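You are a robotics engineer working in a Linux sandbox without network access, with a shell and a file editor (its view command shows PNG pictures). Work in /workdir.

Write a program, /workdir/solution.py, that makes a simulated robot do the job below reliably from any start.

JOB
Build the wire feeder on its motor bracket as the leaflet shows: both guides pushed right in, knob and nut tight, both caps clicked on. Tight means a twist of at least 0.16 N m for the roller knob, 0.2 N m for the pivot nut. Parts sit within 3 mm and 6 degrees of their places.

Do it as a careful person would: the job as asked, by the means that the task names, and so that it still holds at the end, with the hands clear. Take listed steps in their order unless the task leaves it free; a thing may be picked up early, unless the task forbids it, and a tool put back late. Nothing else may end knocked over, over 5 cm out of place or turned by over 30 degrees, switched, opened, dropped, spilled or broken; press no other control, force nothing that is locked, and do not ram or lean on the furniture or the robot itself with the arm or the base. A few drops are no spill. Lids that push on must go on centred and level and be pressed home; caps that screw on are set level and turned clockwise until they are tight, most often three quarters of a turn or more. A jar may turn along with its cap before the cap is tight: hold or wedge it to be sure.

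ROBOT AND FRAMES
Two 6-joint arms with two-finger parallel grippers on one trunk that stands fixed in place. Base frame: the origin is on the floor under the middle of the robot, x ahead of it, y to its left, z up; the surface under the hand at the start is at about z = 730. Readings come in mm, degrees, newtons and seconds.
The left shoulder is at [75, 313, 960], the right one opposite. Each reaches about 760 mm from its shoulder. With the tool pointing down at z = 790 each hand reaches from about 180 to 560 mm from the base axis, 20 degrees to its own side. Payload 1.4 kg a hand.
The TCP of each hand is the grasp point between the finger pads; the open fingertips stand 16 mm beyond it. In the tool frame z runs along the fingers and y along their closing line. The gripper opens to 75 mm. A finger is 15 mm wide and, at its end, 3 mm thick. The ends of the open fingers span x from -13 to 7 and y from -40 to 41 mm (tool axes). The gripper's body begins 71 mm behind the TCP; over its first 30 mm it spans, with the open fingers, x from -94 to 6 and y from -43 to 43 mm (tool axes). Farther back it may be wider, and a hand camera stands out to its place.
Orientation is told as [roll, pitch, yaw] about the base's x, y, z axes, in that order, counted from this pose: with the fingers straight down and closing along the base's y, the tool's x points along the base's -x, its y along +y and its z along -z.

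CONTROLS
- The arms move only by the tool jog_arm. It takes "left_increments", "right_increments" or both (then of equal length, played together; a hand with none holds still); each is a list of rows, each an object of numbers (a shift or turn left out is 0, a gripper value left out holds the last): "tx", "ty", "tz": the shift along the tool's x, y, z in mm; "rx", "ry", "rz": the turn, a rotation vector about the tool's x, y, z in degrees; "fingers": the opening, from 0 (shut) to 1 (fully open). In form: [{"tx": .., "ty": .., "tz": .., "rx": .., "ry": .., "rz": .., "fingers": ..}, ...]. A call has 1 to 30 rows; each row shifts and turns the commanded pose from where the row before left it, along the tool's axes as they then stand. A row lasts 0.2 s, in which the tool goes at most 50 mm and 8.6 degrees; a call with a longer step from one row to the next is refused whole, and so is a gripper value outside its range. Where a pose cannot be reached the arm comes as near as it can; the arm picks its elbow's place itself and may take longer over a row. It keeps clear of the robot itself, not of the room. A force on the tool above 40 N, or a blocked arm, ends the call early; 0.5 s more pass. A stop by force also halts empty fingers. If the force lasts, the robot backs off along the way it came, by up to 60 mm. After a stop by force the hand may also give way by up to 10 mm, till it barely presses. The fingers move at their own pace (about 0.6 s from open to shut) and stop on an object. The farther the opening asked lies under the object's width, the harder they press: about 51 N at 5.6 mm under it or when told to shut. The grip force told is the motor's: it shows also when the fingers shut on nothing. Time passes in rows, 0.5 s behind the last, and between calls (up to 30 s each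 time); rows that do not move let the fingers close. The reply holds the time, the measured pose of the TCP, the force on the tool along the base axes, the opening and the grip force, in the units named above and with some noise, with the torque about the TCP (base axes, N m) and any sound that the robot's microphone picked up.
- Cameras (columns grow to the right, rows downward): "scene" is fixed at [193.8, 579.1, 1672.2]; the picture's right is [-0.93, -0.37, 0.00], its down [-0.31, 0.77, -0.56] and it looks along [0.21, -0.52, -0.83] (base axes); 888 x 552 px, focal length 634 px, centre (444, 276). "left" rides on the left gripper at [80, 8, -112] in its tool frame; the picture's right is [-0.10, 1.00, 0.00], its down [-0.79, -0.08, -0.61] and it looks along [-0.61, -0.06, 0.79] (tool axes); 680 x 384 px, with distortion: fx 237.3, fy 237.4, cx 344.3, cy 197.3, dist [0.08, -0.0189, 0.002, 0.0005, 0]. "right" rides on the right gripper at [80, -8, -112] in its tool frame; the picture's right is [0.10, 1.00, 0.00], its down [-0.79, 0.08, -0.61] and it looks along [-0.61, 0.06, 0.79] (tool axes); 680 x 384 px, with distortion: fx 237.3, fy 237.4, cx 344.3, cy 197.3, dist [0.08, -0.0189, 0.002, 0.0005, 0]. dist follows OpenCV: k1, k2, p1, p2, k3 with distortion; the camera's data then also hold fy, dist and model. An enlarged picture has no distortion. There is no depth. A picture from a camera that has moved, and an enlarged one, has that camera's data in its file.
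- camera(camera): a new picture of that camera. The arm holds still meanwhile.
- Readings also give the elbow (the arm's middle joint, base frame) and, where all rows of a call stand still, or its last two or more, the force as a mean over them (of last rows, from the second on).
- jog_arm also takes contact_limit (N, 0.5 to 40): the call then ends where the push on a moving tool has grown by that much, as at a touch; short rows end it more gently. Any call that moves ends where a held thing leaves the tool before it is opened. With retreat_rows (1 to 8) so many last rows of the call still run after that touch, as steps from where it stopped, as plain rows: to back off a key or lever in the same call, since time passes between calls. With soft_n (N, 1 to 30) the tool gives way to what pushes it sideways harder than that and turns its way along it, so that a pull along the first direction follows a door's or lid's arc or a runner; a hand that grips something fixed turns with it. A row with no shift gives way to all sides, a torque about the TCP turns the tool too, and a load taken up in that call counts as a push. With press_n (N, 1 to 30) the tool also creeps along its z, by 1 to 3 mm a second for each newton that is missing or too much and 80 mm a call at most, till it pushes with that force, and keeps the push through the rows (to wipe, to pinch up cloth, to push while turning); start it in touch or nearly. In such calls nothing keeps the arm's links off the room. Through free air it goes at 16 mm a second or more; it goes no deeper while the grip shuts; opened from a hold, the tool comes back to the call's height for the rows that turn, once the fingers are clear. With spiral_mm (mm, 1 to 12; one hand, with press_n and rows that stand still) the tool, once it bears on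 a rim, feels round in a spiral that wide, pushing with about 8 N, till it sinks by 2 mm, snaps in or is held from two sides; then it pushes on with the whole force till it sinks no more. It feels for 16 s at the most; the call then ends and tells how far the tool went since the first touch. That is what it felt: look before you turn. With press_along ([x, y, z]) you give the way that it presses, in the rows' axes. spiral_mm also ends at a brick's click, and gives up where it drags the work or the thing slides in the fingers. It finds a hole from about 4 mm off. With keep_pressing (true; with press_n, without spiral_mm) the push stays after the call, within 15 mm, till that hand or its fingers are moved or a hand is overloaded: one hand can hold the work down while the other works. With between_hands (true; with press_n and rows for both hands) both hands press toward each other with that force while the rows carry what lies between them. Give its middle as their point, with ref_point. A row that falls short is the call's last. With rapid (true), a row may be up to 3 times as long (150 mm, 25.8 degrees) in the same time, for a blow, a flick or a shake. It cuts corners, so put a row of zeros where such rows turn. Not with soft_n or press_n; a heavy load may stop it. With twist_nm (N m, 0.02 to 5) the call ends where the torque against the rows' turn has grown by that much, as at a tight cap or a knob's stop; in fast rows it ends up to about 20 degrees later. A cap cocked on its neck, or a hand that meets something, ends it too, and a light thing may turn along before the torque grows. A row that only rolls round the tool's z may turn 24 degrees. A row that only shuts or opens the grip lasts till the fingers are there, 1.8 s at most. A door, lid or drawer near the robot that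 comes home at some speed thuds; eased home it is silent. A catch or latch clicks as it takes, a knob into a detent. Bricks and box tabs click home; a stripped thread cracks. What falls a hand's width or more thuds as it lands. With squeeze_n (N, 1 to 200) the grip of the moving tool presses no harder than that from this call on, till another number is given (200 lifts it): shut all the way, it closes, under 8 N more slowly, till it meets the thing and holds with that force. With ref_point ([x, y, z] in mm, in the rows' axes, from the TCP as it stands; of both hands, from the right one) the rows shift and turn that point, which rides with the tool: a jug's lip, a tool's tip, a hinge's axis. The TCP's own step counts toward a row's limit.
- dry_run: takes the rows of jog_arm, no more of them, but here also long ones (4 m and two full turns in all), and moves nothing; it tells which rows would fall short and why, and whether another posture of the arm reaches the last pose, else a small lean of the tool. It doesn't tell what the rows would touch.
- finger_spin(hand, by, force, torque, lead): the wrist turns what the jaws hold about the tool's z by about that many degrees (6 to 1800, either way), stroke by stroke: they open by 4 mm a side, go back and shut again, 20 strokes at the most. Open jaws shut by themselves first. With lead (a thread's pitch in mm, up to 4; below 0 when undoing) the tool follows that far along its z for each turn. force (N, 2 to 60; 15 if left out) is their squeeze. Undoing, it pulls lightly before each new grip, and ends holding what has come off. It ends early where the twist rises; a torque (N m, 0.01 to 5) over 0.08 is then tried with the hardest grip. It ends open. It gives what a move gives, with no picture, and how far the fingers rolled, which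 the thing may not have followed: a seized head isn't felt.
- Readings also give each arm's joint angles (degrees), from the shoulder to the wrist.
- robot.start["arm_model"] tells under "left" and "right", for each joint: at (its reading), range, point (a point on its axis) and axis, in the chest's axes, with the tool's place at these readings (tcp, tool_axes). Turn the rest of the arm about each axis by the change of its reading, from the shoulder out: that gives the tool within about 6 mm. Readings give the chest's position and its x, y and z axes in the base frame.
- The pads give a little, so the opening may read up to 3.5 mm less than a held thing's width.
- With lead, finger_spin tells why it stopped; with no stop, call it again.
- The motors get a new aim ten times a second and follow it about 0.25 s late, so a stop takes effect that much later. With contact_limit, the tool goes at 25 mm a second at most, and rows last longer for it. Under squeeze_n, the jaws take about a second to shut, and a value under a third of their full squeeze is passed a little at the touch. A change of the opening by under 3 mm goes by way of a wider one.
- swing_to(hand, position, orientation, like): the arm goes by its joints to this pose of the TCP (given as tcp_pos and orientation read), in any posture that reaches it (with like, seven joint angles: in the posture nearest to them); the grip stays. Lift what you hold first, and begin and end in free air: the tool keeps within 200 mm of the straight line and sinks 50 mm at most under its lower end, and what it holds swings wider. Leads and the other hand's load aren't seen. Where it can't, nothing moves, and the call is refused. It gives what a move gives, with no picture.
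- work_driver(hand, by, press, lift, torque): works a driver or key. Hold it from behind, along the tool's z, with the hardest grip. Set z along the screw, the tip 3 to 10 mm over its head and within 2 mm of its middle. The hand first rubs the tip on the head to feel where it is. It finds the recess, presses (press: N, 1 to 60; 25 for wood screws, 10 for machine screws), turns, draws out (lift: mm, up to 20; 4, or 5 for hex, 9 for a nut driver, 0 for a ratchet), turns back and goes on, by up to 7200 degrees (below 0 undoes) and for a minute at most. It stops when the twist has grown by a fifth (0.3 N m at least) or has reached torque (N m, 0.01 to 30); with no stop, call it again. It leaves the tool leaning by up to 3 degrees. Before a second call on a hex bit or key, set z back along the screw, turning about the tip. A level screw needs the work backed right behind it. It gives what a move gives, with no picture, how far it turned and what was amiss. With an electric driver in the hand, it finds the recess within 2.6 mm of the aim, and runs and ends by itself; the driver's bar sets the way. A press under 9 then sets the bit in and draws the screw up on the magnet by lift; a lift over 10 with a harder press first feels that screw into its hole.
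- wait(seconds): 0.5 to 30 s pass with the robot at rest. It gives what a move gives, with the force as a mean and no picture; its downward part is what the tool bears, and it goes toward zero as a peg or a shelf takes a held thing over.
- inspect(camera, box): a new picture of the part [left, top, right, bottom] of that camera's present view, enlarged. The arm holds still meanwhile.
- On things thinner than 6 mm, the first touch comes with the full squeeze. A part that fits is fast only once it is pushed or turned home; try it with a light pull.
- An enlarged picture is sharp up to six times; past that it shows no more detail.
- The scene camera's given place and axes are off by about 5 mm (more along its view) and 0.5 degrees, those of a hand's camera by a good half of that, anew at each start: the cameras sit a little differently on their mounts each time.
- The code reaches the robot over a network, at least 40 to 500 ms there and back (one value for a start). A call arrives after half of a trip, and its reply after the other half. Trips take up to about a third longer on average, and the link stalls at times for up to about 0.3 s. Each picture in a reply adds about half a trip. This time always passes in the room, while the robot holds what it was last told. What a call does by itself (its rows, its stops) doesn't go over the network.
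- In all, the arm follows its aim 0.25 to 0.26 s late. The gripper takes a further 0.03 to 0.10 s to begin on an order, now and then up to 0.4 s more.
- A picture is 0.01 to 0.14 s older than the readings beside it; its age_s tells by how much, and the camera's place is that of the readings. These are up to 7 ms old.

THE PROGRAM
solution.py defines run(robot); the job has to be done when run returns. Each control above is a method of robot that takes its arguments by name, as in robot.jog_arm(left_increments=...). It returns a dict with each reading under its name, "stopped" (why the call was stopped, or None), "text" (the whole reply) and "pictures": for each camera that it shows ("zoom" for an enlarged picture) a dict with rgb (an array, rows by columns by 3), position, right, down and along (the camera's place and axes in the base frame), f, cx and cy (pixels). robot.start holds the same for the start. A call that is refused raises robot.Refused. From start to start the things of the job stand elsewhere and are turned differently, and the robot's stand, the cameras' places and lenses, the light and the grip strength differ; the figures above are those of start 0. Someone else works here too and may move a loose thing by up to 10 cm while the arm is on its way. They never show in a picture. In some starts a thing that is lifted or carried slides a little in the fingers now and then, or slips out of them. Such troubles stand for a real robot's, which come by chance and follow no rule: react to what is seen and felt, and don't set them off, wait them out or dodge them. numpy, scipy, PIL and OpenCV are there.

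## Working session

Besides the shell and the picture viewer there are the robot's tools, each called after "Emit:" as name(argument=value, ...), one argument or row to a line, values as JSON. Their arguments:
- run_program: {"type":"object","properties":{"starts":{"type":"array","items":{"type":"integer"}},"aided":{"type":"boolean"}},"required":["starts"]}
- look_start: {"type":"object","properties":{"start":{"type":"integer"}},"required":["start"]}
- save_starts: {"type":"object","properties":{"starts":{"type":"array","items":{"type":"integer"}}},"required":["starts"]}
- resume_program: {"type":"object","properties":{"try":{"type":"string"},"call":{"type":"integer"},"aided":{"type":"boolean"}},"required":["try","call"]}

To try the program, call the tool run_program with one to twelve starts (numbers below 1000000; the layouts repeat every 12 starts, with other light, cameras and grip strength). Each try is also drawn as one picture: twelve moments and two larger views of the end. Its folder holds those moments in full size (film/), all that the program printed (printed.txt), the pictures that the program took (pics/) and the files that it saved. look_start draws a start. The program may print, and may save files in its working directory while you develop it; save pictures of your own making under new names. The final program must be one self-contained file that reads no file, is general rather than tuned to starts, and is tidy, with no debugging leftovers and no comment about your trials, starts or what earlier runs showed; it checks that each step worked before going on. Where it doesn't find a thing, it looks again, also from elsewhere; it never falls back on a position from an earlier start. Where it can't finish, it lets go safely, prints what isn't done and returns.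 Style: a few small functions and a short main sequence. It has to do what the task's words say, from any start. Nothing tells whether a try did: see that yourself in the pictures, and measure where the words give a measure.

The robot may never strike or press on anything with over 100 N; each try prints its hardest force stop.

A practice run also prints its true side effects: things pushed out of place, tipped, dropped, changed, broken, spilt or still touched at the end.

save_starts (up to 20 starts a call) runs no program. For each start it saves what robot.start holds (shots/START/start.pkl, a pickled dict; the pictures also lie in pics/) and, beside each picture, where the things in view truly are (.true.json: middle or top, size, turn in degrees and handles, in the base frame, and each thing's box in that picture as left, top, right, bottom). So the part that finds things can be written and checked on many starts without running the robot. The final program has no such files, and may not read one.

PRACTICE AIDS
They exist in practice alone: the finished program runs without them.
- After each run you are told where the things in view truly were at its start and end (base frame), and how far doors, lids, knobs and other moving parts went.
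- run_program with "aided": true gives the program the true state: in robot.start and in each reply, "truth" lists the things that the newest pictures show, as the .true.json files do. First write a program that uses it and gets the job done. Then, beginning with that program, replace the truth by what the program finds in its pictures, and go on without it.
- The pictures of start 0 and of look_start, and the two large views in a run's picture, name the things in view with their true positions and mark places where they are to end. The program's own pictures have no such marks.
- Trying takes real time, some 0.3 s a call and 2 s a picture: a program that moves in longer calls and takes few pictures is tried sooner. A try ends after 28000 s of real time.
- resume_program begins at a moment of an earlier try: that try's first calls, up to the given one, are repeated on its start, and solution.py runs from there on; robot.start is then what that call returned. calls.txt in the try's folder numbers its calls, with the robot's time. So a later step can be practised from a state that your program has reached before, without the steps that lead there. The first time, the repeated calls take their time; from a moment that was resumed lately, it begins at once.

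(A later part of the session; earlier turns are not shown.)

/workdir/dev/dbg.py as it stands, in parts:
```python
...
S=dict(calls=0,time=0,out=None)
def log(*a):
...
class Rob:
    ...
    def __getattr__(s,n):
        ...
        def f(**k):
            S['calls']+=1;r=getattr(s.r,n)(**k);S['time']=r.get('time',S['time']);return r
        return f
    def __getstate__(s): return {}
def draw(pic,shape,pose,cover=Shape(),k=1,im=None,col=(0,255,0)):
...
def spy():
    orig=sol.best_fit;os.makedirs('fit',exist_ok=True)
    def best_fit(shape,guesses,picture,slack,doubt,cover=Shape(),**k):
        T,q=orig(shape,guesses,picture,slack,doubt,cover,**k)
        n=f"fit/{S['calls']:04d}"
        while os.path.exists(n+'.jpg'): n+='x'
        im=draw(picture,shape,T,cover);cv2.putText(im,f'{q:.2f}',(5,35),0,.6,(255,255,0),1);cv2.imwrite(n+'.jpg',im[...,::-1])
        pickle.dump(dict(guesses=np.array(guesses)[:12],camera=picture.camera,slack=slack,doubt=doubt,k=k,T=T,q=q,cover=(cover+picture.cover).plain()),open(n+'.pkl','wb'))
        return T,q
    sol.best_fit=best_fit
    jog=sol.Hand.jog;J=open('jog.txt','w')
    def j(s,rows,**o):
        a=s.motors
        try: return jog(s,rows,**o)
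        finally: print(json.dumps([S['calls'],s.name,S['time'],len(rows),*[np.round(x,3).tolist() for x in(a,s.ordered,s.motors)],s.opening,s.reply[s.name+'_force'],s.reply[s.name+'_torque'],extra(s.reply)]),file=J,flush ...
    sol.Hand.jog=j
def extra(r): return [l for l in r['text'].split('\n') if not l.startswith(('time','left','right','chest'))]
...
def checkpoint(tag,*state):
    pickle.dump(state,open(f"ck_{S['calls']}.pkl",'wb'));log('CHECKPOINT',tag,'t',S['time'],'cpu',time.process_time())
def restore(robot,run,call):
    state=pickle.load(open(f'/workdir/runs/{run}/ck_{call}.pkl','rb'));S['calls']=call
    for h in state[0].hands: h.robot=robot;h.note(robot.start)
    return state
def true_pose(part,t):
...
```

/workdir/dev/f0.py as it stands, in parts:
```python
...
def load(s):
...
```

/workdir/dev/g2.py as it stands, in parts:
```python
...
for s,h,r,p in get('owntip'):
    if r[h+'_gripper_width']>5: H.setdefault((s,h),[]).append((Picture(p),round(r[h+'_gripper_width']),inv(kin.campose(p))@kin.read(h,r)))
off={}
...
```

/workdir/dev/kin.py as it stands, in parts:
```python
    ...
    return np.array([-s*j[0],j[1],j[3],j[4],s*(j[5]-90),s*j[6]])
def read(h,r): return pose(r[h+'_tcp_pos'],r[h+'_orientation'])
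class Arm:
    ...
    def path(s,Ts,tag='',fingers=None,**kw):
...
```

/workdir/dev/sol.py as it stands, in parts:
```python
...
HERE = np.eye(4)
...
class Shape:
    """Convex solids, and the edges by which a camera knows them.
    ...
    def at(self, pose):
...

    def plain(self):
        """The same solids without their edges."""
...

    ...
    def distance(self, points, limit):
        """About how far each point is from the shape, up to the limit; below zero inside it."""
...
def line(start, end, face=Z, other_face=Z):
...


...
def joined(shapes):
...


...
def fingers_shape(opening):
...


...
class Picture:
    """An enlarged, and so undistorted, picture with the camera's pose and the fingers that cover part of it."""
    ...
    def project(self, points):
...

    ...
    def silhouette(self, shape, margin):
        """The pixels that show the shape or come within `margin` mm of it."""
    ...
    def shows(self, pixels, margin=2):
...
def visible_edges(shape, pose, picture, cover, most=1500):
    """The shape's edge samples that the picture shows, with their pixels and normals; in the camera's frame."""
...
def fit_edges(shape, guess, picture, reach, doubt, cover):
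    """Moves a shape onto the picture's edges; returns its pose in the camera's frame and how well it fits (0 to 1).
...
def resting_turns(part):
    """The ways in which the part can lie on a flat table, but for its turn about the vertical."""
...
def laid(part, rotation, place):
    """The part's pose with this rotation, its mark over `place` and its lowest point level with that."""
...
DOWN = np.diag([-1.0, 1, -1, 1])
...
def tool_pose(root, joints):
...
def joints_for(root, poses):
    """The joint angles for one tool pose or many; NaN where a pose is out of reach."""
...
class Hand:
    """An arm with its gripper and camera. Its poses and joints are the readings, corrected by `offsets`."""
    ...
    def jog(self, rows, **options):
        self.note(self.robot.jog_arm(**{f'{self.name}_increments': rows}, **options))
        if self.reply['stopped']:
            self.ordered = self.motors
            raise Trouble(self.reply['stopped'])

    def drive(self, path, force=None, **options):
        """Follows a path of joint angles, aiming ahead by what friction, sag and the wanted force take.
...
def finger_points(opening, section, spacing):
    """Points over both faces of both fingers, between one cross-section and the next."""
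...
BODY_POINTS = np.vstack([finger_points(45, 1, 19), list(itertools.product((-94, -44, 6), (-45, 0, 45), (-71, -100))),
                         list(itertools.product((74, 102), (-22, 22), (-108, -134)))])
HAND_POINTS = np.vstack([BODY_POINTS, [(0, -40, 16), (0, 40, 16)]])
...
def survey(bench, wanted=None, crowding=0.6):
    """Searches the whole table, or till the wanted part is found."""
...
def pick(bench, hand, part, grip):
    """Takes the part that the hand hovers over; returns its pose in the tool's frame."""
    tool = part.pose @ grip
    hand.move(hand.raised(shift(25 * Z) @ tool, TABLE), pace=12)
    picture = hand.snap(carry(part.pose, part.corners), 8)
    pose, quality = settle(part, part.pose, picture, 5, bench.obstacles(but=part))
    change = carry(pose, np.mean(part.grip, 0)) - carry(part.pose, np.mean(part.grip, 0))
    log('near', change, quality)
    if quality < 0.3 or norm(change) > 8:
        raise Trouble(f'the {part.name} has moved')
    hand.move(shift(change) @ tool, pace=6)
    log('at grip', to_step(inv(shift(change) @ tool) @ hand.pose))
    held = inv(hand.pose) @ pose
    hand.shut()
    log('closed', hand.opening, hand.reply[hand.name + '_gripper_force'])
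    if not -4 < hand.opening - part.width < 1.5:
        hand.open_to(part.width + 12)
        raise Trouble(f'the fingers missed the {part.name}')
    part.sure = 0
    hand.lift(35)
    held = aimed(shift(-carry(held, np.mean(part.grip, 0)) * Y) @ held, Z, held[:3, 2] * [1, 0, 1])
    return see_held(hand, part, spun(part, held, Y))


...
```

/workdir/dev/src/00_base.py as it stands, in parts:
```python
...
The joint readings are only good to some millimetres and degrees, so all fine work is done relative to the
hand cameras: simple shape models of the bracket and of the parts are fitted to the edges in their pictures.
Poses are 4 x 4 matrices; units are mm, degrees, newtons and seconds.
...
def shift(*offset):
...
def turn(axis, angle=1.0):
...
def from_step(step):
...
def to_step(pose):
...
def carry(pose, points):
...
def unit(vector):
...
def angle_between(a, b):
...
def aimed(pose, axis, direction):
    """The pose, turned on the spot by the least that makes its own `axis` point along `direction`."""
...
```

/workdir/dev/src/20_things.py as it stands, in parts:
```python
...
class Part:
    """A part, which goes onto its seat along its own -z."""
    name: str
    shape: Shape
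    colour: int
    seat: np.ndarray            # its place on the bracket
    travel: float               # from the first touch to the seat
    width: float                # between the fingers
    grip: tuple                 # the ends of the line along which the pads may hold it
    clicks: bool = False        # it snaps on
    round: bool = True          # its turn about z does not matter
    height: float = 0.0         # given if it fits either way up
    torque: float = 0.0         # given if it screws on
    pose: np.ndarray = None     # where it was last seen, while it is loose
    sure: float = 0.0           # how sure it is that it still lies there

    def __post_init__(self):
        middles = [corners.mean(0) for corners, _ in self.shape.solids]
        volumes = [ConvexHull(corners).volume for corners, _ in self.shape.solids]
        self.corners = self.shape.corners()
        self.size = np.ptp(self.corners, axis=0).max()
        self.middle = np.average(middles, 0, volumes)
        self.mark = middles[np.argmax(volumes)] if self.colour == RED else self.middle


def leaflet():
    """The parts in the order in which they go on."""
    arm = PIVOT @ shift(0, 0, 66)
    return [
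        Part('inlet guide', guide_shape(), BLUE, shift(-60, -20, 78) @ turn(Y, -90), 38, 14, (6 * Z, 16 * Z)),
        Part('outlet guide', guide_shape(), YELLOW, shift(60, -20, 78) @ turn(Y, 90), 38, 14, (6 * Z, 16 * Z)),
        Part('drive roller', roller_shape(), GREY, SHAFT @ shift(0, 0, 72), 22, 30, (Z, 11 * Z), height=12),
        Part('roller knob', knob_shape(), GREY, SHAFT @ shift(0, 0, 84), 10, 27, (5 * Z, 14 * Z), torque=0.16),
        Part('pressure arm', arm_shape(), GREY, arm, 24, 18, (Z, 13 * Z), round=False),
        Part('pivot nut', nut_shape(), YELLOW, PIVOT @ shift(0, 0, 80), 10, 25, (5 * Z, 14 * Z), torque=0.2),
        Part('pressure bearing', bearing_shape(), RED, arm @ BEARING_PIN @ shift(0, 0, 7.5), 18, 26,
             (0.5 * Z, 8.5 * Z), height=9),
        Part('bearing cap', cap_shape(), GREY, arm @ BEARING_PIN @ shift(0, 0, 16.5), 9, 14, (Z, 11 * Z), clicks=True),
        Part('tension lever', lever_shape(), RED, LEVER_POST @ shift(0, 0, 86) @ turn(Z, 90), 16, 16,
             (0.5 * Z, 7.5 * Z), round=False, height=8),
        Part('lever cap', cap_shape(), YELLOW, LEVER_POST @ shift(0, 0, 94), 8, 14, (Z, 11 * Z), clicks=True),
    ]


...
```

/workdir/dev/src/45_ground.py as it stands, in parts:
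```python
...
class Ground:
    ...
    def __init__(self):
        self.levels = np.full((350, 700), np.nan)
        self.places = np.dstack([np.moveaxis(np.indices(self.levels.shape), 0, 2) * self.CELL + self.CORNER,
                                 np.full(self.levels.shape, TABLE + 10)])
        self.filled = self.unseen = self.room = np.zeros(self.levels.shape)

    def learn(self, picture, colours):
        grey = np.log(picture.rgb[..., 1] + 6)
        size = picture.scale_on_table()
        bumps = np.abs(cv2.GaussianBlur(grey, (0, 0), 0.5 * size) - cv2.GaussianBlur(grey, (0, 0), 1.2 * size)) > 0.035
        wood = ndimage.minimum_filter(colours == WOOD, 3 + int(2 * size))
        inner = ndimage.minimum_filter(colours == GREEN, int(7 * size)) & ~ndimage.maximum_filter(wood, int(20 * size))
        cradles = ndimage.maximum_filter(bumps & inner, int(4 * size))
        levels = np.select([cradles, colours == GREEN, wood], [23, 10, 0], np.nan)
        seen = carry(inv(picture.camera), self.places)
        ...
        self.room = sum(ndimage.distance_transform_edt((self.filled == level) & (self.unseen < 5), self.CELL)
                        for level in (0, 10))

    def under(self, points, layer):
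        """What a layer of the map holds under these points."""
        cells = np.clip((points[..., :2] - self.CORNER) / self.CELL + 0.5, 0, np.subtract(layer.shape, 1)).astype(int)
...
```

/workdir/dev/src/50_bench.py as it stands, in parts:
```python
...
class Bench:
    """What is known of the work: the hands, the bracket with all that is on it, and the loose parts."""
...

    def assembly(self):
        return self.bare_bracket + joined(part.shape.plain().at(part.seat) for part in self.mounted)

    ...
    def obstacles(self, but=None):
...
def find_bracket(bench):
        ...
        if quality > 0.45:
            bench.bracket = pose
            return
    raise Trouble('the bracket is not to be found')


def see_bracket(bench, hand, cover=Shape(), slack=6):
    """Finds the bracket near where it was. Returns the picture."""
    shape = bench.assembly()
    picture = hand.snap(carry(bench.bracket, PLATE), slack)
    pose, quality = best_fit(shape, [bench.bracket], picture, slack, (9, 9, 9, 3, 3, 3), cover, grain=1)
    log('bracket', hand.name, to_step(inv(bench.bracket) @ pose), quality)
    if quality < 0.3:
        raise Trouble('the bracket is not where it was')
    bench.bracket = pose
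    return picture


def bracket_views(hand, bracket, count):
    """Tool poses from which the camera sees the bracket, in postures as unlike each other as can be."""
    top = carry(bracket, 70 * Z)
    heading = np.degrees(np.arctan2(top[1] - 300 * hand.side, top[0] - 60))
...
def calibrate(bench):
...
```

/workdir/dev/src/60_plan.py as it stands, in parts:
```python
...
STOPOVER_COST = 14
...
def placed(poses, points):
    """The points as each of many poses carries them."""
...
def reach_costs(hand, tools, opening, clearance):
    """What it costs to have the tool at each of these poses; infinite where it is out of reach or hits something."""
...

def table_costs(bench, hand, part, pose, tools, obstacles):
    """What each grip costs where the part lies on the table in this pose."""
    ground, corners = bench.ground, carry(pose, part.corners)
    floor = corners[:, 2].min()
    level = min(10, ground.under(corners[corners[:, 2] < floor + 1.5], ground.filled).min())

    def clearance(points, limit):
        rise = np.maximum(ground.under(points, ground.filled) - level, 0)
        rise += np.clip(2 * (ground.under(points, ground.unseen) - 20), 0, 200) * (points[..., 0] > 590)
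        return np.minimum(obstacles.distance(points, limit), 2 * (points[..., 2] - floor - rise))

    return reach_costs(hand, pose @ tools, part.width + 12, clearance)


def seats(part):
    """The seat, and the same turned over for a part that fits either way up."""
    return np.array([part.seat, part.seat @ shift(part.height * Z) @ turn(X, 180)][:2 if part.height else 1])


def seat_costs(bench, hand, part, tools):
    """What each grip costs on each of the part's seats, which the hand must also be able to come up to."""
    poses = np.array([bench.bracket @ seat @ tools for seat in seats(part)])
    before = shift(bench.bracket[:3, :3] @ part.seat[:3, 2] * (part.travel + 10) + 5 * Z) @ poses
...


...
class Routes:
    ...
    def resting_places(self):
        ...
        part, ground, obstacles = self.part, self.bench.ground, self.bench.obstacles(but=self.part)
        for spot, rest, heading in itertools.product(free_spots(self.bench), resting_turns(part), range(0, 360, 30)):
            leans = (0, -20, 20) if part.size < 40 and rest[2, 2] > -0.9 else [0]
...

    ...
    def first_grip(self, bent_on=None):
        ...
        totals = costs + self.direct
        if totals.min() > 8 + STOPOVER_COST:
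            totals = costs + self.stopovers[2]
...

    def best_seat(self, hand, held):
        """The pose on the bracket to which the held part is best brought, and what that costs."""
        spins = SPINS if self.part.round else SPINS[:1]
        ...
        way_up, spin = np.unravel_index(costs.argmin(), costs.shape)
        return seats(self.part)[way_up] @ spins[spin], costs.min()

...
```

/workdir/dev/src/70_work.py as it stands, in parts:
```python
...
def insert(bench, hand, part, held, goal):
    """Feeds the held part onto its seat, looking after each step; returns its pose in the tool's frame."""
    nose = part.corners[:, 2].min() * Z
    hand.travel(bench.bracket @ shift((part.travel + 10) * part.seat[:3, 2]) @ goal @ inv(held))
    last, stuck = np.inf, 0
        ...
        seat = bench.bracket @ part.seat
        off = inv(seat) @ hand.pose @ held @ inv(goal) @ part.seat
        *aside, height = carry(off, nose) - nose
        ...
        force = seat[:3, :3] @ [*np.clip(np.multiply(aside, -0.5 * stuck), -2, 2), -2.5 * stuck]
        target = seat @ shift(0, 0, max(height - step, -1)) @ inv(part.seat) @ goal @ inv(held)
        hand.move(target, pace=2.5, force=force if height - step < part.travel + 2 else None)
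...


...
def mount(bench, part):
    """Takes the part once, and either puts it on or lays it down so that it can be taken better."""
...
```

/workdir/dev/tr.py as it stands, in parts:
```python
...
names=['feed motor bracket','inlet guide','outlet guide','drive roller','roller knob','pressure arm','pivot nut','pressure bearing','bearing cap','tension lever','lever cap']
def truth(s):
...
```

```bash
cd /workdir/dev; python3 - <<'E'
p='src/60_plan.py';s=open(p).read()
a=s.index('def table_costs');b=s.index('def seats')
s=s[:a]+'''def table_costs(bench, hand, part, pose, tools, obstacles):
    """What each grip costs where the part lies on the table in this pose. The map is too rough to rule one out."""
    corners, opening, tools = carry(pose, part.corners), part.width + 12, pose @ tools
    floor, table = corners[:, 2].min(), np.min(corners[:, 2] - bench.ground.under(corners, bench.ground.boards))
    costs = reach_costs(hand, tools, opening,
                        lambda points, limit: np.minimum(obstacles.distance(points, limit), 2 * (points[..., 2] - floor)))
    able = np.isfinite(costs)
    points = placed(tools[able], np.vstack([finger_points(opening + 4, 0, 8), BODY_POINTS]))
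    sunk = table + bench.ground.under(points, bench.ground.tops) - points[..., 2]
    costs[able] += 4 * np.clip(sunk.max(-1), 0, 8)
    return costs


'''+s[b:]
s=s.replace("range(0, 360, 30)):","headings):").replace("        for spot, rest, heading","        headings = range(0, 360, 60 if part.size < 40 else 30)\n        for spot, rest, heading")
s=s.replace("if totals.min() > 8 + STOPOVER_COST:","if totals.min() > costs.min() + 4 + STOPOVER_COST:")
open(p,'w').write(s)
p='src/45_ground.py';s=open(p).read()
s=s.replace("self.filled = self.unseen = self.room =","self.filled = self.unseen = self.room = self.boards = self.tops =")
s=s.replace('''                        for level in (0, 10))
''','''                        for level in (0, 10))
        self.boards = ndimage.minimum_filter(np.minimum(self.filled, 10), 5)
        self.tops = self.filled + np.clip(2 * self.unseen - 40, 0, 200) * (self.places[..., 0] > 590)
''')
open(p,'w').write(s)
p='src/50_bench.py';s=open(p).read()
s=s.replace('''    bench.bracket = pose
    return picture
''','''    bench.bracket = pose
    for part in bench.mounted:
        if not part.round:
            see_swing(bench, part, picture, cover)


def see_swing(bench, part, picture, cover):
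    """Finds how far the arm or the lever has swung on its post, and moves the seats on it along."""
    to_camera = inv(picture.camera)
    cover = (cover + picture.cover + bench.assembly(but=part).at(bench.bracket)).at(to_camera)
    seat = to_camera @ bench.bracket @ part.seat
    fits = [fit_edges(part.shape, seat @ turn(Z, angle), picture, 2, [0.001] * 5 + [3], cover) for angle in (0, -3, 3)]
    pose, quality = max(fits, key=lambda fit: fit[1])
    log('swing', part.name, to_step(inv(seat) @ pose)[5], to_step(part.seat)[5], quality)
    if quality > 0.25:
        swung = part.seat @ turn(Z, to_step(inv(seat) @ pose)[5]) @ inv(part.seat)
        for other in bench.parts:
            if other is part or other.rides == part.name:
                other.seat = swung @ other.seat
''').replace("Finds the bracket near where it was. Returns the picture.","Finds the bracket near where it was.")
s=s.replace('''    def assembly(self):
        return self.bare_bracket + joined(part.shape.plain().at(part.seat) for part in self.mounted)''','''    def assembly(self, but=None):
        return self.bare_bracket + joined(part.shape.plain().at(part.seat) for part in self.mounted if part is not but)''')
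open(p,'w').write(s)
p='src/20_things.py';s=open(p).read()
s=s.replace("    pose: np.ndarray = None ","    rides: str = ''             # the part that carries its seat\n    pose: np.ndarray = None ")
s=s.replace("height=9),","height=9, rides='pressure arm'),").replace("9, 14, (Z, 11 * Z), clicks=True","9, 14, (Z, 11 * Z),\n             clicks=True, rides='pressure arm'")
open(p,'w').write(s)
# goal is now relative to the seat
p='src/60_plan.py';s=open(p).read()
s=s.replace('return seats(self.part)[way_up] @ spins[spin], costs.min()','return ways_up(self.part)[way_up] @ spins[spin], costs.min()')
s=s.replace('''def seats(part):
    """The seat, and the same turned over for a part that fits either way up."""
    return np.array([part.seat, part.seat @ shift(part.height * Z) @ turn(X, 180)][:2 if part.height else 1])''','''def ways_up(part):
    """How the part can sit on its seat: as it is and, if it fits either way up, turned over."""
    return [HERE, shift(part.height * Z) @ turn(X, 180)][:2 if part.height else 1]''')
s=s.replace("bench.bracket @ seat @ tools for seat in seats(part)","bench.bracket @ part.seat @ way_up @ tools for way_up in ways_up(part)")
s=s.replace("The pose on the bracket to which","The pose on its seat to which")
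open(p,'w').write(s)
p='src/70_work.py';s=open(p).read()
s=s.replace("bench.bracket @ shift((part.travel + 10) * part.seat[:3, 2]) @ goal","bench.bracket @ part.seat @ shift((part.travel + 10) * Z) @ goal")
s=s.replace(" @ inv(goal) @ part.seat"," @ inv(goal)").replace(" @ inv(part.seat) @ goal"," @ goal")
open(p,'w').write(s)
E
python3 build.py; cat > /workdir/solution.py <<'E'
import sys; sys.path.insert(0,'/workdir/dev')
from dbg import *
@guarded
def run(robot):
    b=Bench(robot);find_bracket(b);calibrate(b);survey(b)
    log([(p.name,round(p.sure,2)) for p in b.parts])
    for p in b.parts:
        for k in range(5):
            checkpoint(p.name,b)
            try: mount(b,p)
            except Trouble as e:
                log('TROUBLE',e)
                if any(len(h.bulk)>len(HAND_POINTS) for h in b.hands): return
            if p in b.mounted: break
        else: return
E
```

```text
(no output)
```

Emit:
run_program(
  starts=[2,3,6,9],
)

```text
start 2: the program ran to its end; ended at 80 s after 35 calls; force stops 0; side effects: none; picture: runs/024_start2/film.png
truly, at the start (base frame, mm): feed motor bracket middle [404.0, -28.0, 781.0], turned -102.0 degrees; drive roller middle [572.0, 2.0, 736.0], turned -159.0 degrees; inlet guide middle [566.0, 283.0, 736.0], turned -154.0 degrees; outlet guide middle [383.0, -188.0, 736.0], turned -143.0 degrees; pressure arm middle [222.0, 230.0, 744.0], turned -31.0 degrees; pressure bearing middle [286.0, -161.0, 734.0], turned 139.0 degrees; tension lever middle [249.0, -405.0, 738.0], turned -161.0 degrees; roller knob middle [337.0, 140.0, 748.0], turned -90.0 degrees; pivot nut middle [440.0, 120.0, 747.0], turned 38.0 degrees; bearing cap middle [258.0, -306.0, 746.0], turned -8.0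 degrees; lever cap middle [356.0, -337.0, 746.0], turned 100.0 degrees; roller parts board middle [410.0, 180.0, 742.0], turned -90.0 degrees; lever parts board middle [359.0, -324.0, 742.0], turned -82.0 degrees
truly, at the end (base frame, mm): feed motor bracket middle [404.0, -28.0, 781.0], turned -102.0 degrees; drive roller middle [572.0, 2.0, 736.0], turned -159.0 degrees; inlet guide middle [566.0, 283.0, 736.0], turned -154.0 degrees; outlet guide middle [383.0, -188.0, 736.0], turned -143.0 degrees; pressure arm middle [222.0, 230.0, 744.0], turned -31.0 degrees; pressure bearing middle [286.0, -161.0, 734.0], turned 139.0 degrees; tension lever middle [249.0, -405.0, 738.0], turned -161.0 degrees; roller knob middle [337.0, 140.0, 748.0], turned -90.0 degrees; pivot nut middle [440.0, 120.0, 747.0], turned 38.0 degrees; bearing cap middle [258.0, -306.0, 746.0], turned -8.0 degrees; lever cap middle [356.0, -337.0, 746.0], turned 100.0 degrees; lever parts board middle [359.0, -324.0, 742.0], turned -82.0 degrees; roller parts board middle [410.0, 180.0, 742.0], turned -90.0 degrees; castor wheel middle [375.0, -601.0, 746.0], turned to -0.1 degrees (shut 0.0, open 360.0)
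truly, parts that move: castor wheel turns from 0 (shut) to 360 (open) degrees: -0.1 at the start, -0.1 to -0.1 on the way, -0.1 at the end; castor fork turns from 0 (shut) to 360 (open) degrees: -1.6 at the start, -1.6 to -1.6 on the way, -1.6 at the end

start 3: the program ran to its end; ended at 72 s after 35 calls; force stops 0; side effects: none; picture: runs/024_start3/film.png
truly, at the start (base frame, mm): feed motor bracket middle [415.0, -29.0, 781.0], turned 42.0 degrees; drive roller middle [242.0, 78.0, 736.0], turned -37.0 degrees; inlet guide middle [560.0, 261.0, 736.0], turned 112.0 degrees; outlet guide middle [449.0, -187.0, 746.0], turned 99.0 degrees; pressure arm middle [340.0, 337.0, 744.0], turned 3.0 degrees; pressure bearing middle [239.0, -50.0, 734.0], turned 109.0 degrees; tension lever middle [281.0, -234.0, 742.0], turned 143.0 degrees; roller knob middle [263.0, 225.0, 738.0], turned 164.0 degrees; pivot nut middle [542.0, 119.0, 737.0], turned 112.0 degrees; bearing cap middle [272.0, -321.0, 736.0], turned 140.0 degrees; lever cap middle [393.0, -374.0, 736.0], turned -60.0 degrees; roller parts board middle [410.0, 230.0, 742.0], turned -90.0 degrees; lever parts board middle [410.0, -250.0, 742.0], turned -90.0 degrees; wire feeder leaflet middle [707.0, 38.0, 863.0], turned -90.0 degrees
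truly, at the end (base frame, mm): feed motor bracket middle [415.0, -29.0, 781.0], turned 42.0 degrees; drive roller middle [242.0, 78.0, 736.0], turned -37.0 degrees; inlet guide middle [560.0, 261.0, 736.0], turned 112.0 degrees; outlet guide middle [449.0, -187.0, 746.0], turned 99.0 degrees; pressure arm middle [340.0, 337.0, 744.0], turned 3.0 degrees; pressure bearing middle [239.0, -50.0, 734.0], turned 109.0 degrees; tension lever middle [281.0, -234.0, 742.0], turned 143.0 degrees; roller knob middle [263.0, 225.0, 738.0], turned 164.0 degrees; pivot nut middle [542.0, 119.0, 737.0], turned 112.0 degrees; bearing cap middle [272.0, -321.0, 736.0], turned 140.0 degrees; lever cap middle [393.0, -374.0, 736.0], turned -60.0 degrees; lever parts board middle [410.0, -250.0, 742.0], turned -90.0 degrees; roller parts board middle [410.0, 230.0, 742.0], turned -90.0 degrees; castor wheel middle [376.0, -550.0, 746.0], turned to -0.1 degrees (shut 0.0, open 360.0); castor fork middle [383.0, -570.0, 750.0], turned to -1.6 degrees (shut 0.0, open 360.0); castor bag middle [383.0, -578.0, 751.0]
truly, parts that move: castor wheel turns from 0 (shut) to 360 (open) degrees: -0.1 at the start, -0.1 to -0.1 on the way, -0.1 at the end; castor fork turns from 0 (shut) to 360 (open) degrees: -1.6 at the start, -1.6 to -1.5 on the way, -1.6 at the end

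start 6: the program ran to its end; ended at 69 s after 34 calls; force stops 0; side effects: none; picture: runs/024_start6/film.png
truly, at the start (base frame, mm): feed motor bracket middle [422.0, -55.0, 781.0], turned -45.0 degrees; drive roller middle [542.0, 298.0, 736.0], turned 126.0 degrees; inlet guide middle [515.0, 224.0, 746.0], turned 109.0 degrees; outlet guide middle [422.0, -286.0, 746.0], turned 177.0 degrees; pressure arm middle [318.0, 245.0, 744.0], turned -128.0 degrees; pressure bearing middle [537.0, -262.0, 744.0], turned -88.0 degrees; tension lever middle [563.0, -206.0, 738.0], turned 80.0 degrees; roller knob middle [374.0, 107.0, 748.0], turned -13.0 degrees; pivot nut middle [549.0, 168.0, 747.0], turned -165.0 degrees; bearing cap middle [299.0, -346.0, 736.0], turned 138.0 degrees; lever cap middle [485.0, -461.0, 736.0], turned -177.0 degrees; roller parts board middle [466.0, 166.0, 742.0], turned -89.0 degrees; locking peg middle [322.0, -664.0, 747.0], turned -90.0 degrees; castor wheel middle [425.0, -601.0, 746.0], turned to -0.1 degrees (shut 0.0, open 360.0); castor bag middle [433.0, -628.0, 751.0]; castor fork middle [433.0, -620.0, 750.0], turned to -1.6 degrees (shut 0.0, open 360.0)
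truly, at the end (base frame, mm): feed motor bracket middle [422.0, -55.0, 781.0], turned -45.0 degrees; drive roller middle [542.0, 298.0, 736.0], turned 126.0 degrees; inlet guide middle [515.0, 224.0, 746.0], turned 109.0 degrees; outlet guide middle [422.0, -286.0, 746.0], turned 177.0 degrees; pressure arm middle [318.0, 245.0, 744.0], turned -128.0 degrees; pressure bearing middle [537.0, -262.0, 744.0], turned -88.0 degrees; tension lever middle [563.0, -206.0, 738.0], turned 80.0 degrees; roller knob middle [374.0, 107.0, 748.0], turned -13.0 degrees; pivot nut middle [549.0, 168.0, 747.0], turned -165.0 degrees; bearing cap middle [299.0, -346.0, 736.0], turned 138.0 degrees; lever cap middle [485.0, -461.0, 736.0], turned -177.0 degrees; lever parts board middle [460.0, -300.0, 742.0], turned -90.0 degrees; roller parts board middle [466.0, 166.0, 742.0], turned -89.0 degrees
truly, parts that move: castor wheel turns from 0 (shut) to 360 (open) degrees: -0.1 at the start, -0.1 to -0.1 on the way, -0.1 at the end; castor fork turns from 0 (shut) to 360 (open) degrees: -1.6 at the start, -1.6 to -1.6 on the way, -1.6 at the end

start 9: the program ran to its end; ended at 70 s after 35 calls; force stops 0; side effects: none; picture: runs/024_start9/film.png
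truly, at the start (base frame, mm): feed motor bracket middle [410.0, -110.0, 781.0], turned -90.0 degrees; drive roller middle [261.0, 226.0, 736.0], turned -21.0 degrees; inlet guide middle [563.0, 148.0, 736.0], turned 121.0 degrees; outlet guide middle [426.0, -305.0, 746.0], turned 62.0 degrees; pressure arm middle [245.0, 9.0, 744.0], turned -73.0 degrees; pressure bearing middle [571.0, -161.0, 734.0], turned -62.0 degrees; tension lever middle [455.0, -227.0, 738.0], turned 84.0 degrees; roller knob middle [336.0, 11.0, 738.0], turned 64.0 degrees; pivot nut middle [564.0, -17.0, 737.0], turned -21.0 degrees; bearing cap middle [271.0, -328.0, 736.0], turned 139.0 degrees; lever cap middle [412.0, -391.0, 746.0], turned 115.0 degrees; roller parts board middle [410.0, 130.0, 742.0], turned -90.0 degrees; lever parts board middle [472.0, -360.0, 742.0], turned -91.0 degrees; wire feeder leaflet middle [740.0, -138.0, 863.0], turned -89.0 degrees
truly, at the end (base frame, mm): feed motor bracket middle [410.0, -110.0, 781.0], turned -90.0 degrees; drive roller middle [261.0, 226.0, 736.0], turned -21.0 degrees; inlet guide middle [563.0, 148.0, 736.0], turned 121.0 degrees; outlet guide middle [426.0, -305.0, 746.0], turned 62.0 degrees; pressure arm middle [245.0, 9.0, 744.0], turned -73.0 degrees; pressure bearing middle [571.0, -161.0, 734.0], turned -62.0 degrees; tension lever middle [455.0, -227.0, 738.0], turned 84.0 degrees; roller knob middle [336.0, 11.0, 738.0], turned 64.0 degrees; pivot nut middle [564.0, -17.0, 737.0], turned -21.0 degrees; bearing cap middle [271.0, -328.0, 736.0], turned 139.0 degrees; lever cap middle [412.0, -391.0, 746.0], turned 115.0 degrees; lever parts board middle [472.0, -360.0, 742.0], turned -91.0 degrees; roller parts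 board middle [410.0, 130.0, 742.0], turned -90.0 degrees
truly, parts that move: castor wheel turns from 0 (shut) to 360 (open) degrees: -0.1 at the start, -0.1 to -0.1 on the way, -0.1 at the end; castor fork turns from 0 (shut) to 360 (open) degrees: -1.6 at the start, -1.6 to -1.6 on the way, -1.6 at the end
```

```bash
cd /workdir/runs; for d in 024*; do echo $d; grep 'TROUBLE\|CHECK\|END\|Error' $d/o.txt | cut -c1-150; done
```

```text
024_start2
TypeError: spy.<locals>.best_fit() takes from 5 to 6 positional arguments but 8 were given
[35] END t 79.70 cpu 10.64
024_start3
TypeError: spy.<locals>.best_fit() takes from 5 to 6 positional arguments but 8 were given
[35] END t 71.70 cpu 9.41
024_start6
TypeError: spy.<locals>.best_fit() takes from 5 to 6 positional arguments but 8 were given
[34] END t 67.80 cpu 7.75
024_start9
TypeError: spy.<locals>.best_fit() takes from 5 to 6 positional arguments but 8 were given
[35] END t 69.40 cpu 9.61
```

```bash
cd /workdir/dev; ls ../runs/024_start2/pics | tail -4; du -sh ../runs; df -h /workdir | tail -1; python3 - <<'E'
s=open('dbg.py').read()
a=s.index('    def best_fit(');b=s.index('    sol.best_fit=best_fit')
s=s[:a]+'''    def best_fit(shape,guesses,picture,slack,doubt,cover=Shape(),*a,**k):
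        T,q=orig(shape,guesses,picture,slack,doubt,cover,*a,**k)
        n=f"fit/{S['calls']:04d}"
        if q>S.get(n,-1):
            S[n]=q;im=draw(picture,shape,T,cover);cv2.putText(im,f'{q:.2f}',(5,35),0,.6,(255,255,0),1);cv2.imwrite(n+'.jpg',im[...,::-1])
            pickle.dump(dict(guesses=np.array(guesses)[:12],camera=picture.camera,focal=picture.focal,centre=picture.centre,slack=slack,doubt=doubt,T=T,q=q,cover=(cover+picture.cover).plain()),open(n+'.pkl','wb'))
        return T,q
'''+s[b:]
s=s.replace("pickle.dump(state,open(f\"ck_{S['calls']}.pkl\",'wb'))","pickle.dump(state,gzip.open(f\"ck_{S['calls']}.pkl\",'wb',1))").replace("state=pickle.load(open(","state=pickle.load(gzip.open(").replace("shutil","shutil,gzip")
s=s.replace("S['time']=r.get('time',S['time']);return r","S['time']=r.get('time',S['time'])\n            if n=='jog_arm' and extra(r): log('SAID',extra(r))\n            return r")
open('dbg.py','w').write(s)
E
cat > fake.py <<'E'
"""crude offline stand-in for the robot, to catch crashes: python3 fake.py layout [drop chance]"""
import os,sys;os.makedirs('/tmp/fk',exist_ok=True);sys.path.insert(0,'/workdir/dev');os.chdir('/tmp/fk');os.system('rm -rf /tmp/fk/*')
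from dbg import *
import runpy
COL=dict(zip(tr.names[1:],[(30,70,200),(200,150,30),(170,170,175),(50,50,55),(140,140,145),(200,150,30),(200,70,40),(230,230,235),(200,40,40),(230,190,30)]))
class Fake:
    class Refused(Exception): pass
    def __init__(s,n,drop):
        s.start=pickle.load(open(f'/workdir/shots/{n}/start.pkl','rb'));s.b=b=Bench(s);T=tr.truth(n);t=T['feed motor bracket'];s.drop=drop;s.rng=np.random.default_rng(n)
        b.bracket=shift(*t['centre'][:2],730)@turn(Z,t['yaw'])
        for p in b.parts: p.pose=true_pose(p,T[p.name]);p.left=2.;p.on=False
        s.P={h.name:h.pose for h in b.hands};s.M={h.name:h.mount for h in b.hands};s.w=dict(left=75,right=75);s.held={};s.tq=0
    def reply(s,stop=None):
        r=dict(time=0,stopped=stop,text='time')
        for h,P in s.P.items(): r.update({h+'_tcp_pos':P[:3,3].tolist(),h+'_orientation':Rotation.from_matrix((P@DOWN)[:3,:3]).as_euler('xyz',degrees=True).tolist(),h+'_gripper_width':float(s.w[h]),h+'_gripper_force':0,h+'_force':[0,0,0],h+'_torque':[0,0,s.tq]})
        return r
    def fall(s,p,near):
        R=resting_turns(p);up=p.pose[2,:3]
        if near:
            if p.round: p.pose=p.pose@turn(Z,np.degrees(np.arctan2(-up[1],-up[0])));up=p.pose[2,:3]
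            r=min(R,key=lambda r:angle_between(r[2,:3],up));Q=aimed(p.pose,r[2,:3],Z);Q[:3,3]=0
        else: Q=turn(Z,s.rng.uniform(0,360))@R[s.rng.integers(len(R))]
        c=carry(p.pose,p.mark)*[1,1,0]+730*Z
        while norm(c-s.b.bracket[:3,3])<150: c+=unit(c-s.b.bracket[:3,3])*10
        p.pose=laid(p,Q,c)
    def jog_arm(s,**k):
        for h in s.P:
            rows=k.get(h+'_increments',[]);assert len(rows)<=30
            for r in rows:
                st=np.array([r.get(x,0) for x in('tx','ty','tz','rx','ry','rz')],float);m=3 if k.get('rapid') else 1;assert norm(st[:3])<=50*m and norm(st[3:])<=8.6*m,st
                s.P[h]=s.P[h]@from_step(st);s.tq=0
                if h in s.held:
                    p,H=s.held[h];p.pose=s.P[h]@H;A=s.b.bracket@p.seat;o=(inv(A)@p.pose)[:3,3]
                    if p.torque and norm(o)<9:
                        p.left=max(0,p.left-st[5]/360);s.tq=.5*(p.left==0 and st[5]>.3);d=shift(0,0,max(0,p.left-o[2]) if abs(st[5])<3 else p.left-o[2]);s.P[h]=d@s.P[h];p.pose=d@p.pose
                        for hh in HANDS:
                            if hh.name==h: hh.ordered=joints_for(hh.told_root,d@tool_pose(hh.told_root,hh.ordered))
                    elif norm(st[:3])>15 and s.rng.random()<s.drop:
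                        del s.held[h];s.w[h]=0;s.fall(p,False);log('FAKE DROP',p.pose[:3,3],p.pose[:3,2]);return s.reply('the held thing left the tool')
                if 'fingers' in r:
                    w=r['fingers']*75
                    if h in s.held and w>s.w[h]:
                        p,H=s.held.pop(h)
                        if p.pose[2,3]<775: s.fall(p,True)
                    for p in s.b.parts:
                        if h not in s.held and w<p.width-2<s.w[h] and norm(carry(inv(s.P[h])@p.pose,np.mean(p.grip,0))-11*Z)<9: s.held[h]=p,inv(s.P[h])@p.pose
                    s.w[h]=s.held[h][0].width-1.7 if h in s.held else w
        return s.reply()
    def wait(s,**k): return s.reply()
    def inspect(s,camera,box):
        L=s.start['pictures'][camera];K=np.array([[L['f'],0,L['cx']],[0,L['fy'],L['cy']],[0,0,1]]);u=cv2.undistortPoints(np.reshape(box,(2,1,2)).astype(float),K,np.array(L['dist']))[:,0]
        f=680/(u[1,0]-u[0,0]);c=np.array([340,192])-f*u.mean(0);im=np.full((384,680,3),(180,160,122),np.uint8);d=dict(rgb=im,f=f,cx=c[0],cy=c[1])
        pic=Picture(d,s.P[camera]@s.M[camera],Shape());F=fingers_shape(s.w[camera])
        T=[(s.b.bare_bracket,s.b.bracket,(60,60,66))]+[(p.shape,p.pose,COL[p.name]) for p in sorted(s.b.parts,key=lambda p:p.pose[2,3])]+[(F,s.P[camera],(40,40,40))]
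        allc=joined(a.plain().at(P) for a,P,_ in T).at(inv(pic.camera))
        for a,P,col in T: im[pic.silhouette(a.at(P),0)]=col
        for a,P,col in T[:-1]:
            if pic.shows(pic.project(carry(inv(pic.camera)@P,a.corners()))).any():
                _,px,n=visible_edges(a,inv(pic.camera)@P,pic,allc)
                for p,t in zip(px,n[:,::-1]*[1,-1]*f/250): cv2.line(im,tuple(((p-t)*16).astype(int)),tuple(((p+t)*16).astype(int)),[x*.6 if sum(col)>250 else x*2 for x in col],1,cv2.LINE_AA,4)
        return dict(pictures=dict(zoom=d))
HANDS=[];r=Fake(int(sys.argv[1]),float(sys.argv[2]) if len(sys.argv)>2 else 0)
i=sol.Hand.__init__;sol.Hand.__init__=lambda s,*a:(i(s,*a),HANDS.append(s))[0]
runpy.run_path('/workdir/solution.py')['run'](r)
E
time python3 fake.py 3; grep -v '\] offsets\|\] bracket\|\] held\|\] mount\|\] off\|blob' /tmp/fk/o.txt | cut -c1-200 | tail -40
```

```text
045_zoom.json
045_zoom.png
046_zoom.json
046_zoom.png
1.2G	../runs
/dev/vda        252G  3.1G   79G   4% /
[3] spot [414.55 -29.16 731.62] 0.73
[63] [('inlet guide', np.float64(0.76)), ('outlet guide', np.float64(0.91)), ('drive roller', np.float64(0.88)), ('roller knob', np.float64(0.77)), ('pressure arm', np.float64(0.72)), ('pivot nut', np
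[63] CHECKPOINT inlet guide t 0 cpu 17.72
[63] plan inlet guide 7.76 direct 7.76 here 3.07 0 spin 180 tilt 75.00 4
[66] loose inlet guide [556.32 272.23 739.87] [-0.37  0.92  0.1 ] moved [10.72  3.14 -9.55] 0.92
[66] plan inlet guide 4.34 direct 4.34 here -0.24 0 spin 180 tilt 75.00 4
[68] near [ 0.27  0.44 -0.46] 0.97
[69] at grip [ 0.48 -2.27  4.07  0.24  0.56 -0.22]
[70] closed 12.30 0
[72] seat cost 7.80
[163] TROUBLE the inlet guide does not go on
[163] END t 0 cpu 24.95
real	0m25.283s
user	0m24.885s
sys	0m0.175s
```

```bash
cd /workdir/dev; python3 - <<'E'
s=open('fake.py').read()
s=s.replace("runpy.run_path(","dr=sol.Hand.drive\ndef drive(s,*a,**k): s.friction=s.sag=np.zeros(6);dr(s,*a,**k);s.sag=np.zeros(6)\nsol.Hand.drive=drive\nrunpy.run_path(")
open('fake.py','w').write(s)
E
cat > lg <<'E'
#!/bin/bash
# brief log
grep -v '\] offsets\|\] bracket\|\] held\|\] mount\|\] off \|\] blob\|\] near\|\] at grip\|\] closed\|\] seat cost\|\] swing' "$1/o.txt" | cut -c1-${2:-170}
E
chmod +x lg; time python3 fake.py 3; ./lg /tmp/fk | grep -v 'plan\|loose' | tail -50
```

```text
[170] seated outlet guide [-0.37  0.01 -0.98  0.1  -0.19  0.  ] 0.98
[170] CHECKPOINT drive roller t 0 cpu 29.68
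[211] seated drive roller [-0.15 -0.04 -1.14  0.01  0.09 -0.  ] 0.98
[211] CHECKPOINT roller knob t 0 cpu 33.99
[238] stroke None 0.00 25.30
[240] seated roller knob [ 1.75  4.21  0.61  0.3  -0.59  0.  ] 0.94
[245] stroke None 0 25.30
[247] seated roller knob [-0.85  4.46  0.25 -0.13 -0.1   0.  ] 0.30
[252] stroke None 0 0.00
[254] seated roller knob [-0.09  4.41  0.03 -0.22  0.02 -0.  ] 0.40
[259] stroke None 0 0.00
[261] seated roller knob [ 1.61  5.55 -0.27 -0.48 -0.77  0.  ] 0.71
[266] stroke None 0 0.00
[268] seated roller knob [-0.77  5.21 -0.39 -0.64  0.24  0.  ] 0.48
[273] stroke None 0 0.00
[275] seated roller knob [ 1.77  5.66 -0.65 -0.48 -0.83  0.  ] 0.66
[280] stroke None 0 0.00
[282] seated roller knob [ 1.8   5.64 -0.8  -0.52 -0.79 -0.  ] 0.72
[287] stroke None 0 0.00
[289] seated roller knob [-1.39  5.72 -1.42 -0.17 -0.05 -0.  ] 0.48
[294] stroke None 0 0.00
[296] seated roller knob [-5.83 -1.17 -2.94  0.1  -0.61 -0.  ] 0.55
[301] stroke None 0 0.00
[303] seated roller knob [-5.22 -1.3  -4.64  0.43 -0.56  0.  ] 0.54
[308] stroke None 0 0.00
[310] seated roller knob [-4.39 -0.19 -6.23  0.39 -0.7  -0.  ] 0.52
[315] stroke None 0 0.00
[317] seated roller knob [-3.68 -1.62 -7.95  0.57 -0.26  0.  ] 0.45
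[322] stroke None 0 0.00
[324] seated roller knob [-3.89 -0.59 -8.42  0.35 -0.49 -0.  ] 0.47
[329] stroke None 0 0.00
[331] seated roller knob [-3.9  -2.32 -9.61  0.09 -0.23 -0.  ] 0.43
[336] stroke None 0 0.00
[338] seated roller knob [ -3.45  -0.95 -10.06   0.14  -0.35  -0.  ] 0.44
[343] stroke None 0 0.00
[345] seated roller knob [ -3.26  -2.13 -10.53   0.34  -0.34   0.  ] 0.42
[350] stroke None 0 0.00
[352] seated roller knob [ -3.3   -1.31 -11.62   0.08  -0.21  -0.  ] 0.42
[357] stroke None 0 28.30
[359] seated roller knob [ -4.48   2.07 -13.38  -0.11  -0.27  -0.  ] 0.45
[364] stroke None 0 0.00
[366] seated roller knob [ -4.3    3.68 -14.79   0.06  -0.4    0.  ] 0.52
[371] stroke None 0 0.00
[373] seated roller knob [ -4.27   2.72 -16.01  -0.25  -0.32  -0.  ] 0.51
[378] stroke None 0 0.00
[380] seated roller knob [ -4.24   3.97 -17.64  -0.18  -0.11   0.  ] 0.52
[385] stroke None 0 0.00
[387] seated roller knob [-57.86   1.18 121.53 110.02 113.72  28.73] 0.00
[387] TROUBLE the roller knob is not on its seat
[387] END t 0 cpu 42.02
real	0m42.661s
user	0m41.904s
sys	0m0.221s
```

```bash
cd /workdir/dev; awk -F'[][]' '$2>=220 && $2<=241' /tmp/fk/o.txt | cut -c1-130; grep offsets /tmp/fk/o.txt | tail -1
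```

```text
[221] held roller knob [-3.19 -0.07 22.51] [-0.65  0.58 -2.45 -0.03  6.81  0.  ] 0.94
[221] seat cost 17.10
[223] bracket left [-0.25 -0.62 -0.87 -0.8   0.31 -0.25] 0.83
[224] held roller knob [-3.14 -0.08 22.69] [-0.09 -0.01 -0.16 -0.02  0.43  0.  ] 0.93
[224] off [-0.23 -0.89] 20.20 [0.57 0.05 0.25] 0 [0, 0, 0] None
[226] bracket left [ 1.16  0.2   0.43  0.15 -0.14 -0.01] 0.78
[227] held roller knob [-3.4  -0.12 22.77] [ 0.23 -0.05 -0.13 -0.02 -0.49 -0.  ] 0.94
[227] off [-0.68  0.13] 12.54 [ 0.08 -0.3   0.01] 0 [0, 0, 0] None
[229] bracket left [-0.15 -0.09  0.1  -0.03  0.14 -0.01] 0.76
[230] held roller knob [-3.27 -0.05 23.65] [-0.3   0.08 -0.84 -0.04  2.53  0.01] 0.94
[230] off [-0.36 -0.05] 6.58 [-1.27  2.03  0.02] 0 [0, 0, 0] None
[232] bracket left [-0.35 -0.07  0.47  0.57  0.22  0.  ] 0.81
[233] held roller knob [-3.77 -0.06 23.93] [ 0.44 -0.01 -0.36 -0.   -0.99 -0.  ] 0.96
[233] off [0.41 1.13] 1.11 [-0.08 -1.08  0.  ] 0 [0, 0, 0] None
[235] bracket left [ 0.02 -0.1  -0.07  0.01  0.01  0.  ] 0.84
[236] held roller knob [-3.86 -0.07 24.01] [ 0.08 -0.01 -0.09 -0.   -0.16  0.  ] 0.96
[236] off [0.03 0.15] 0.16 [ 0.07 -0.15 -0.  ] 1 [0, 0, 0] None
[238] stroke None 0.00 25.30
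[239] bracket left [ 0.27 -0.25 -0.03  0.05 -0.18 -0.01] 0.87
[240] seated roller knob [ 1.75  4.21  0.61  0.3  -0.59  0.  ] 0.94
[30] offsets [415.21 -29.6   42.09   0.71  -0.13  -3.13   0.11  -0.41   0.27  -0.12  -0.31  -0.09  -0.75   0.23  -1.01  -0.06  -0.06   0.01   0.01  -0.07   0.24] [0.65 0.5  0.51 0.89 0.92 0.33]
```

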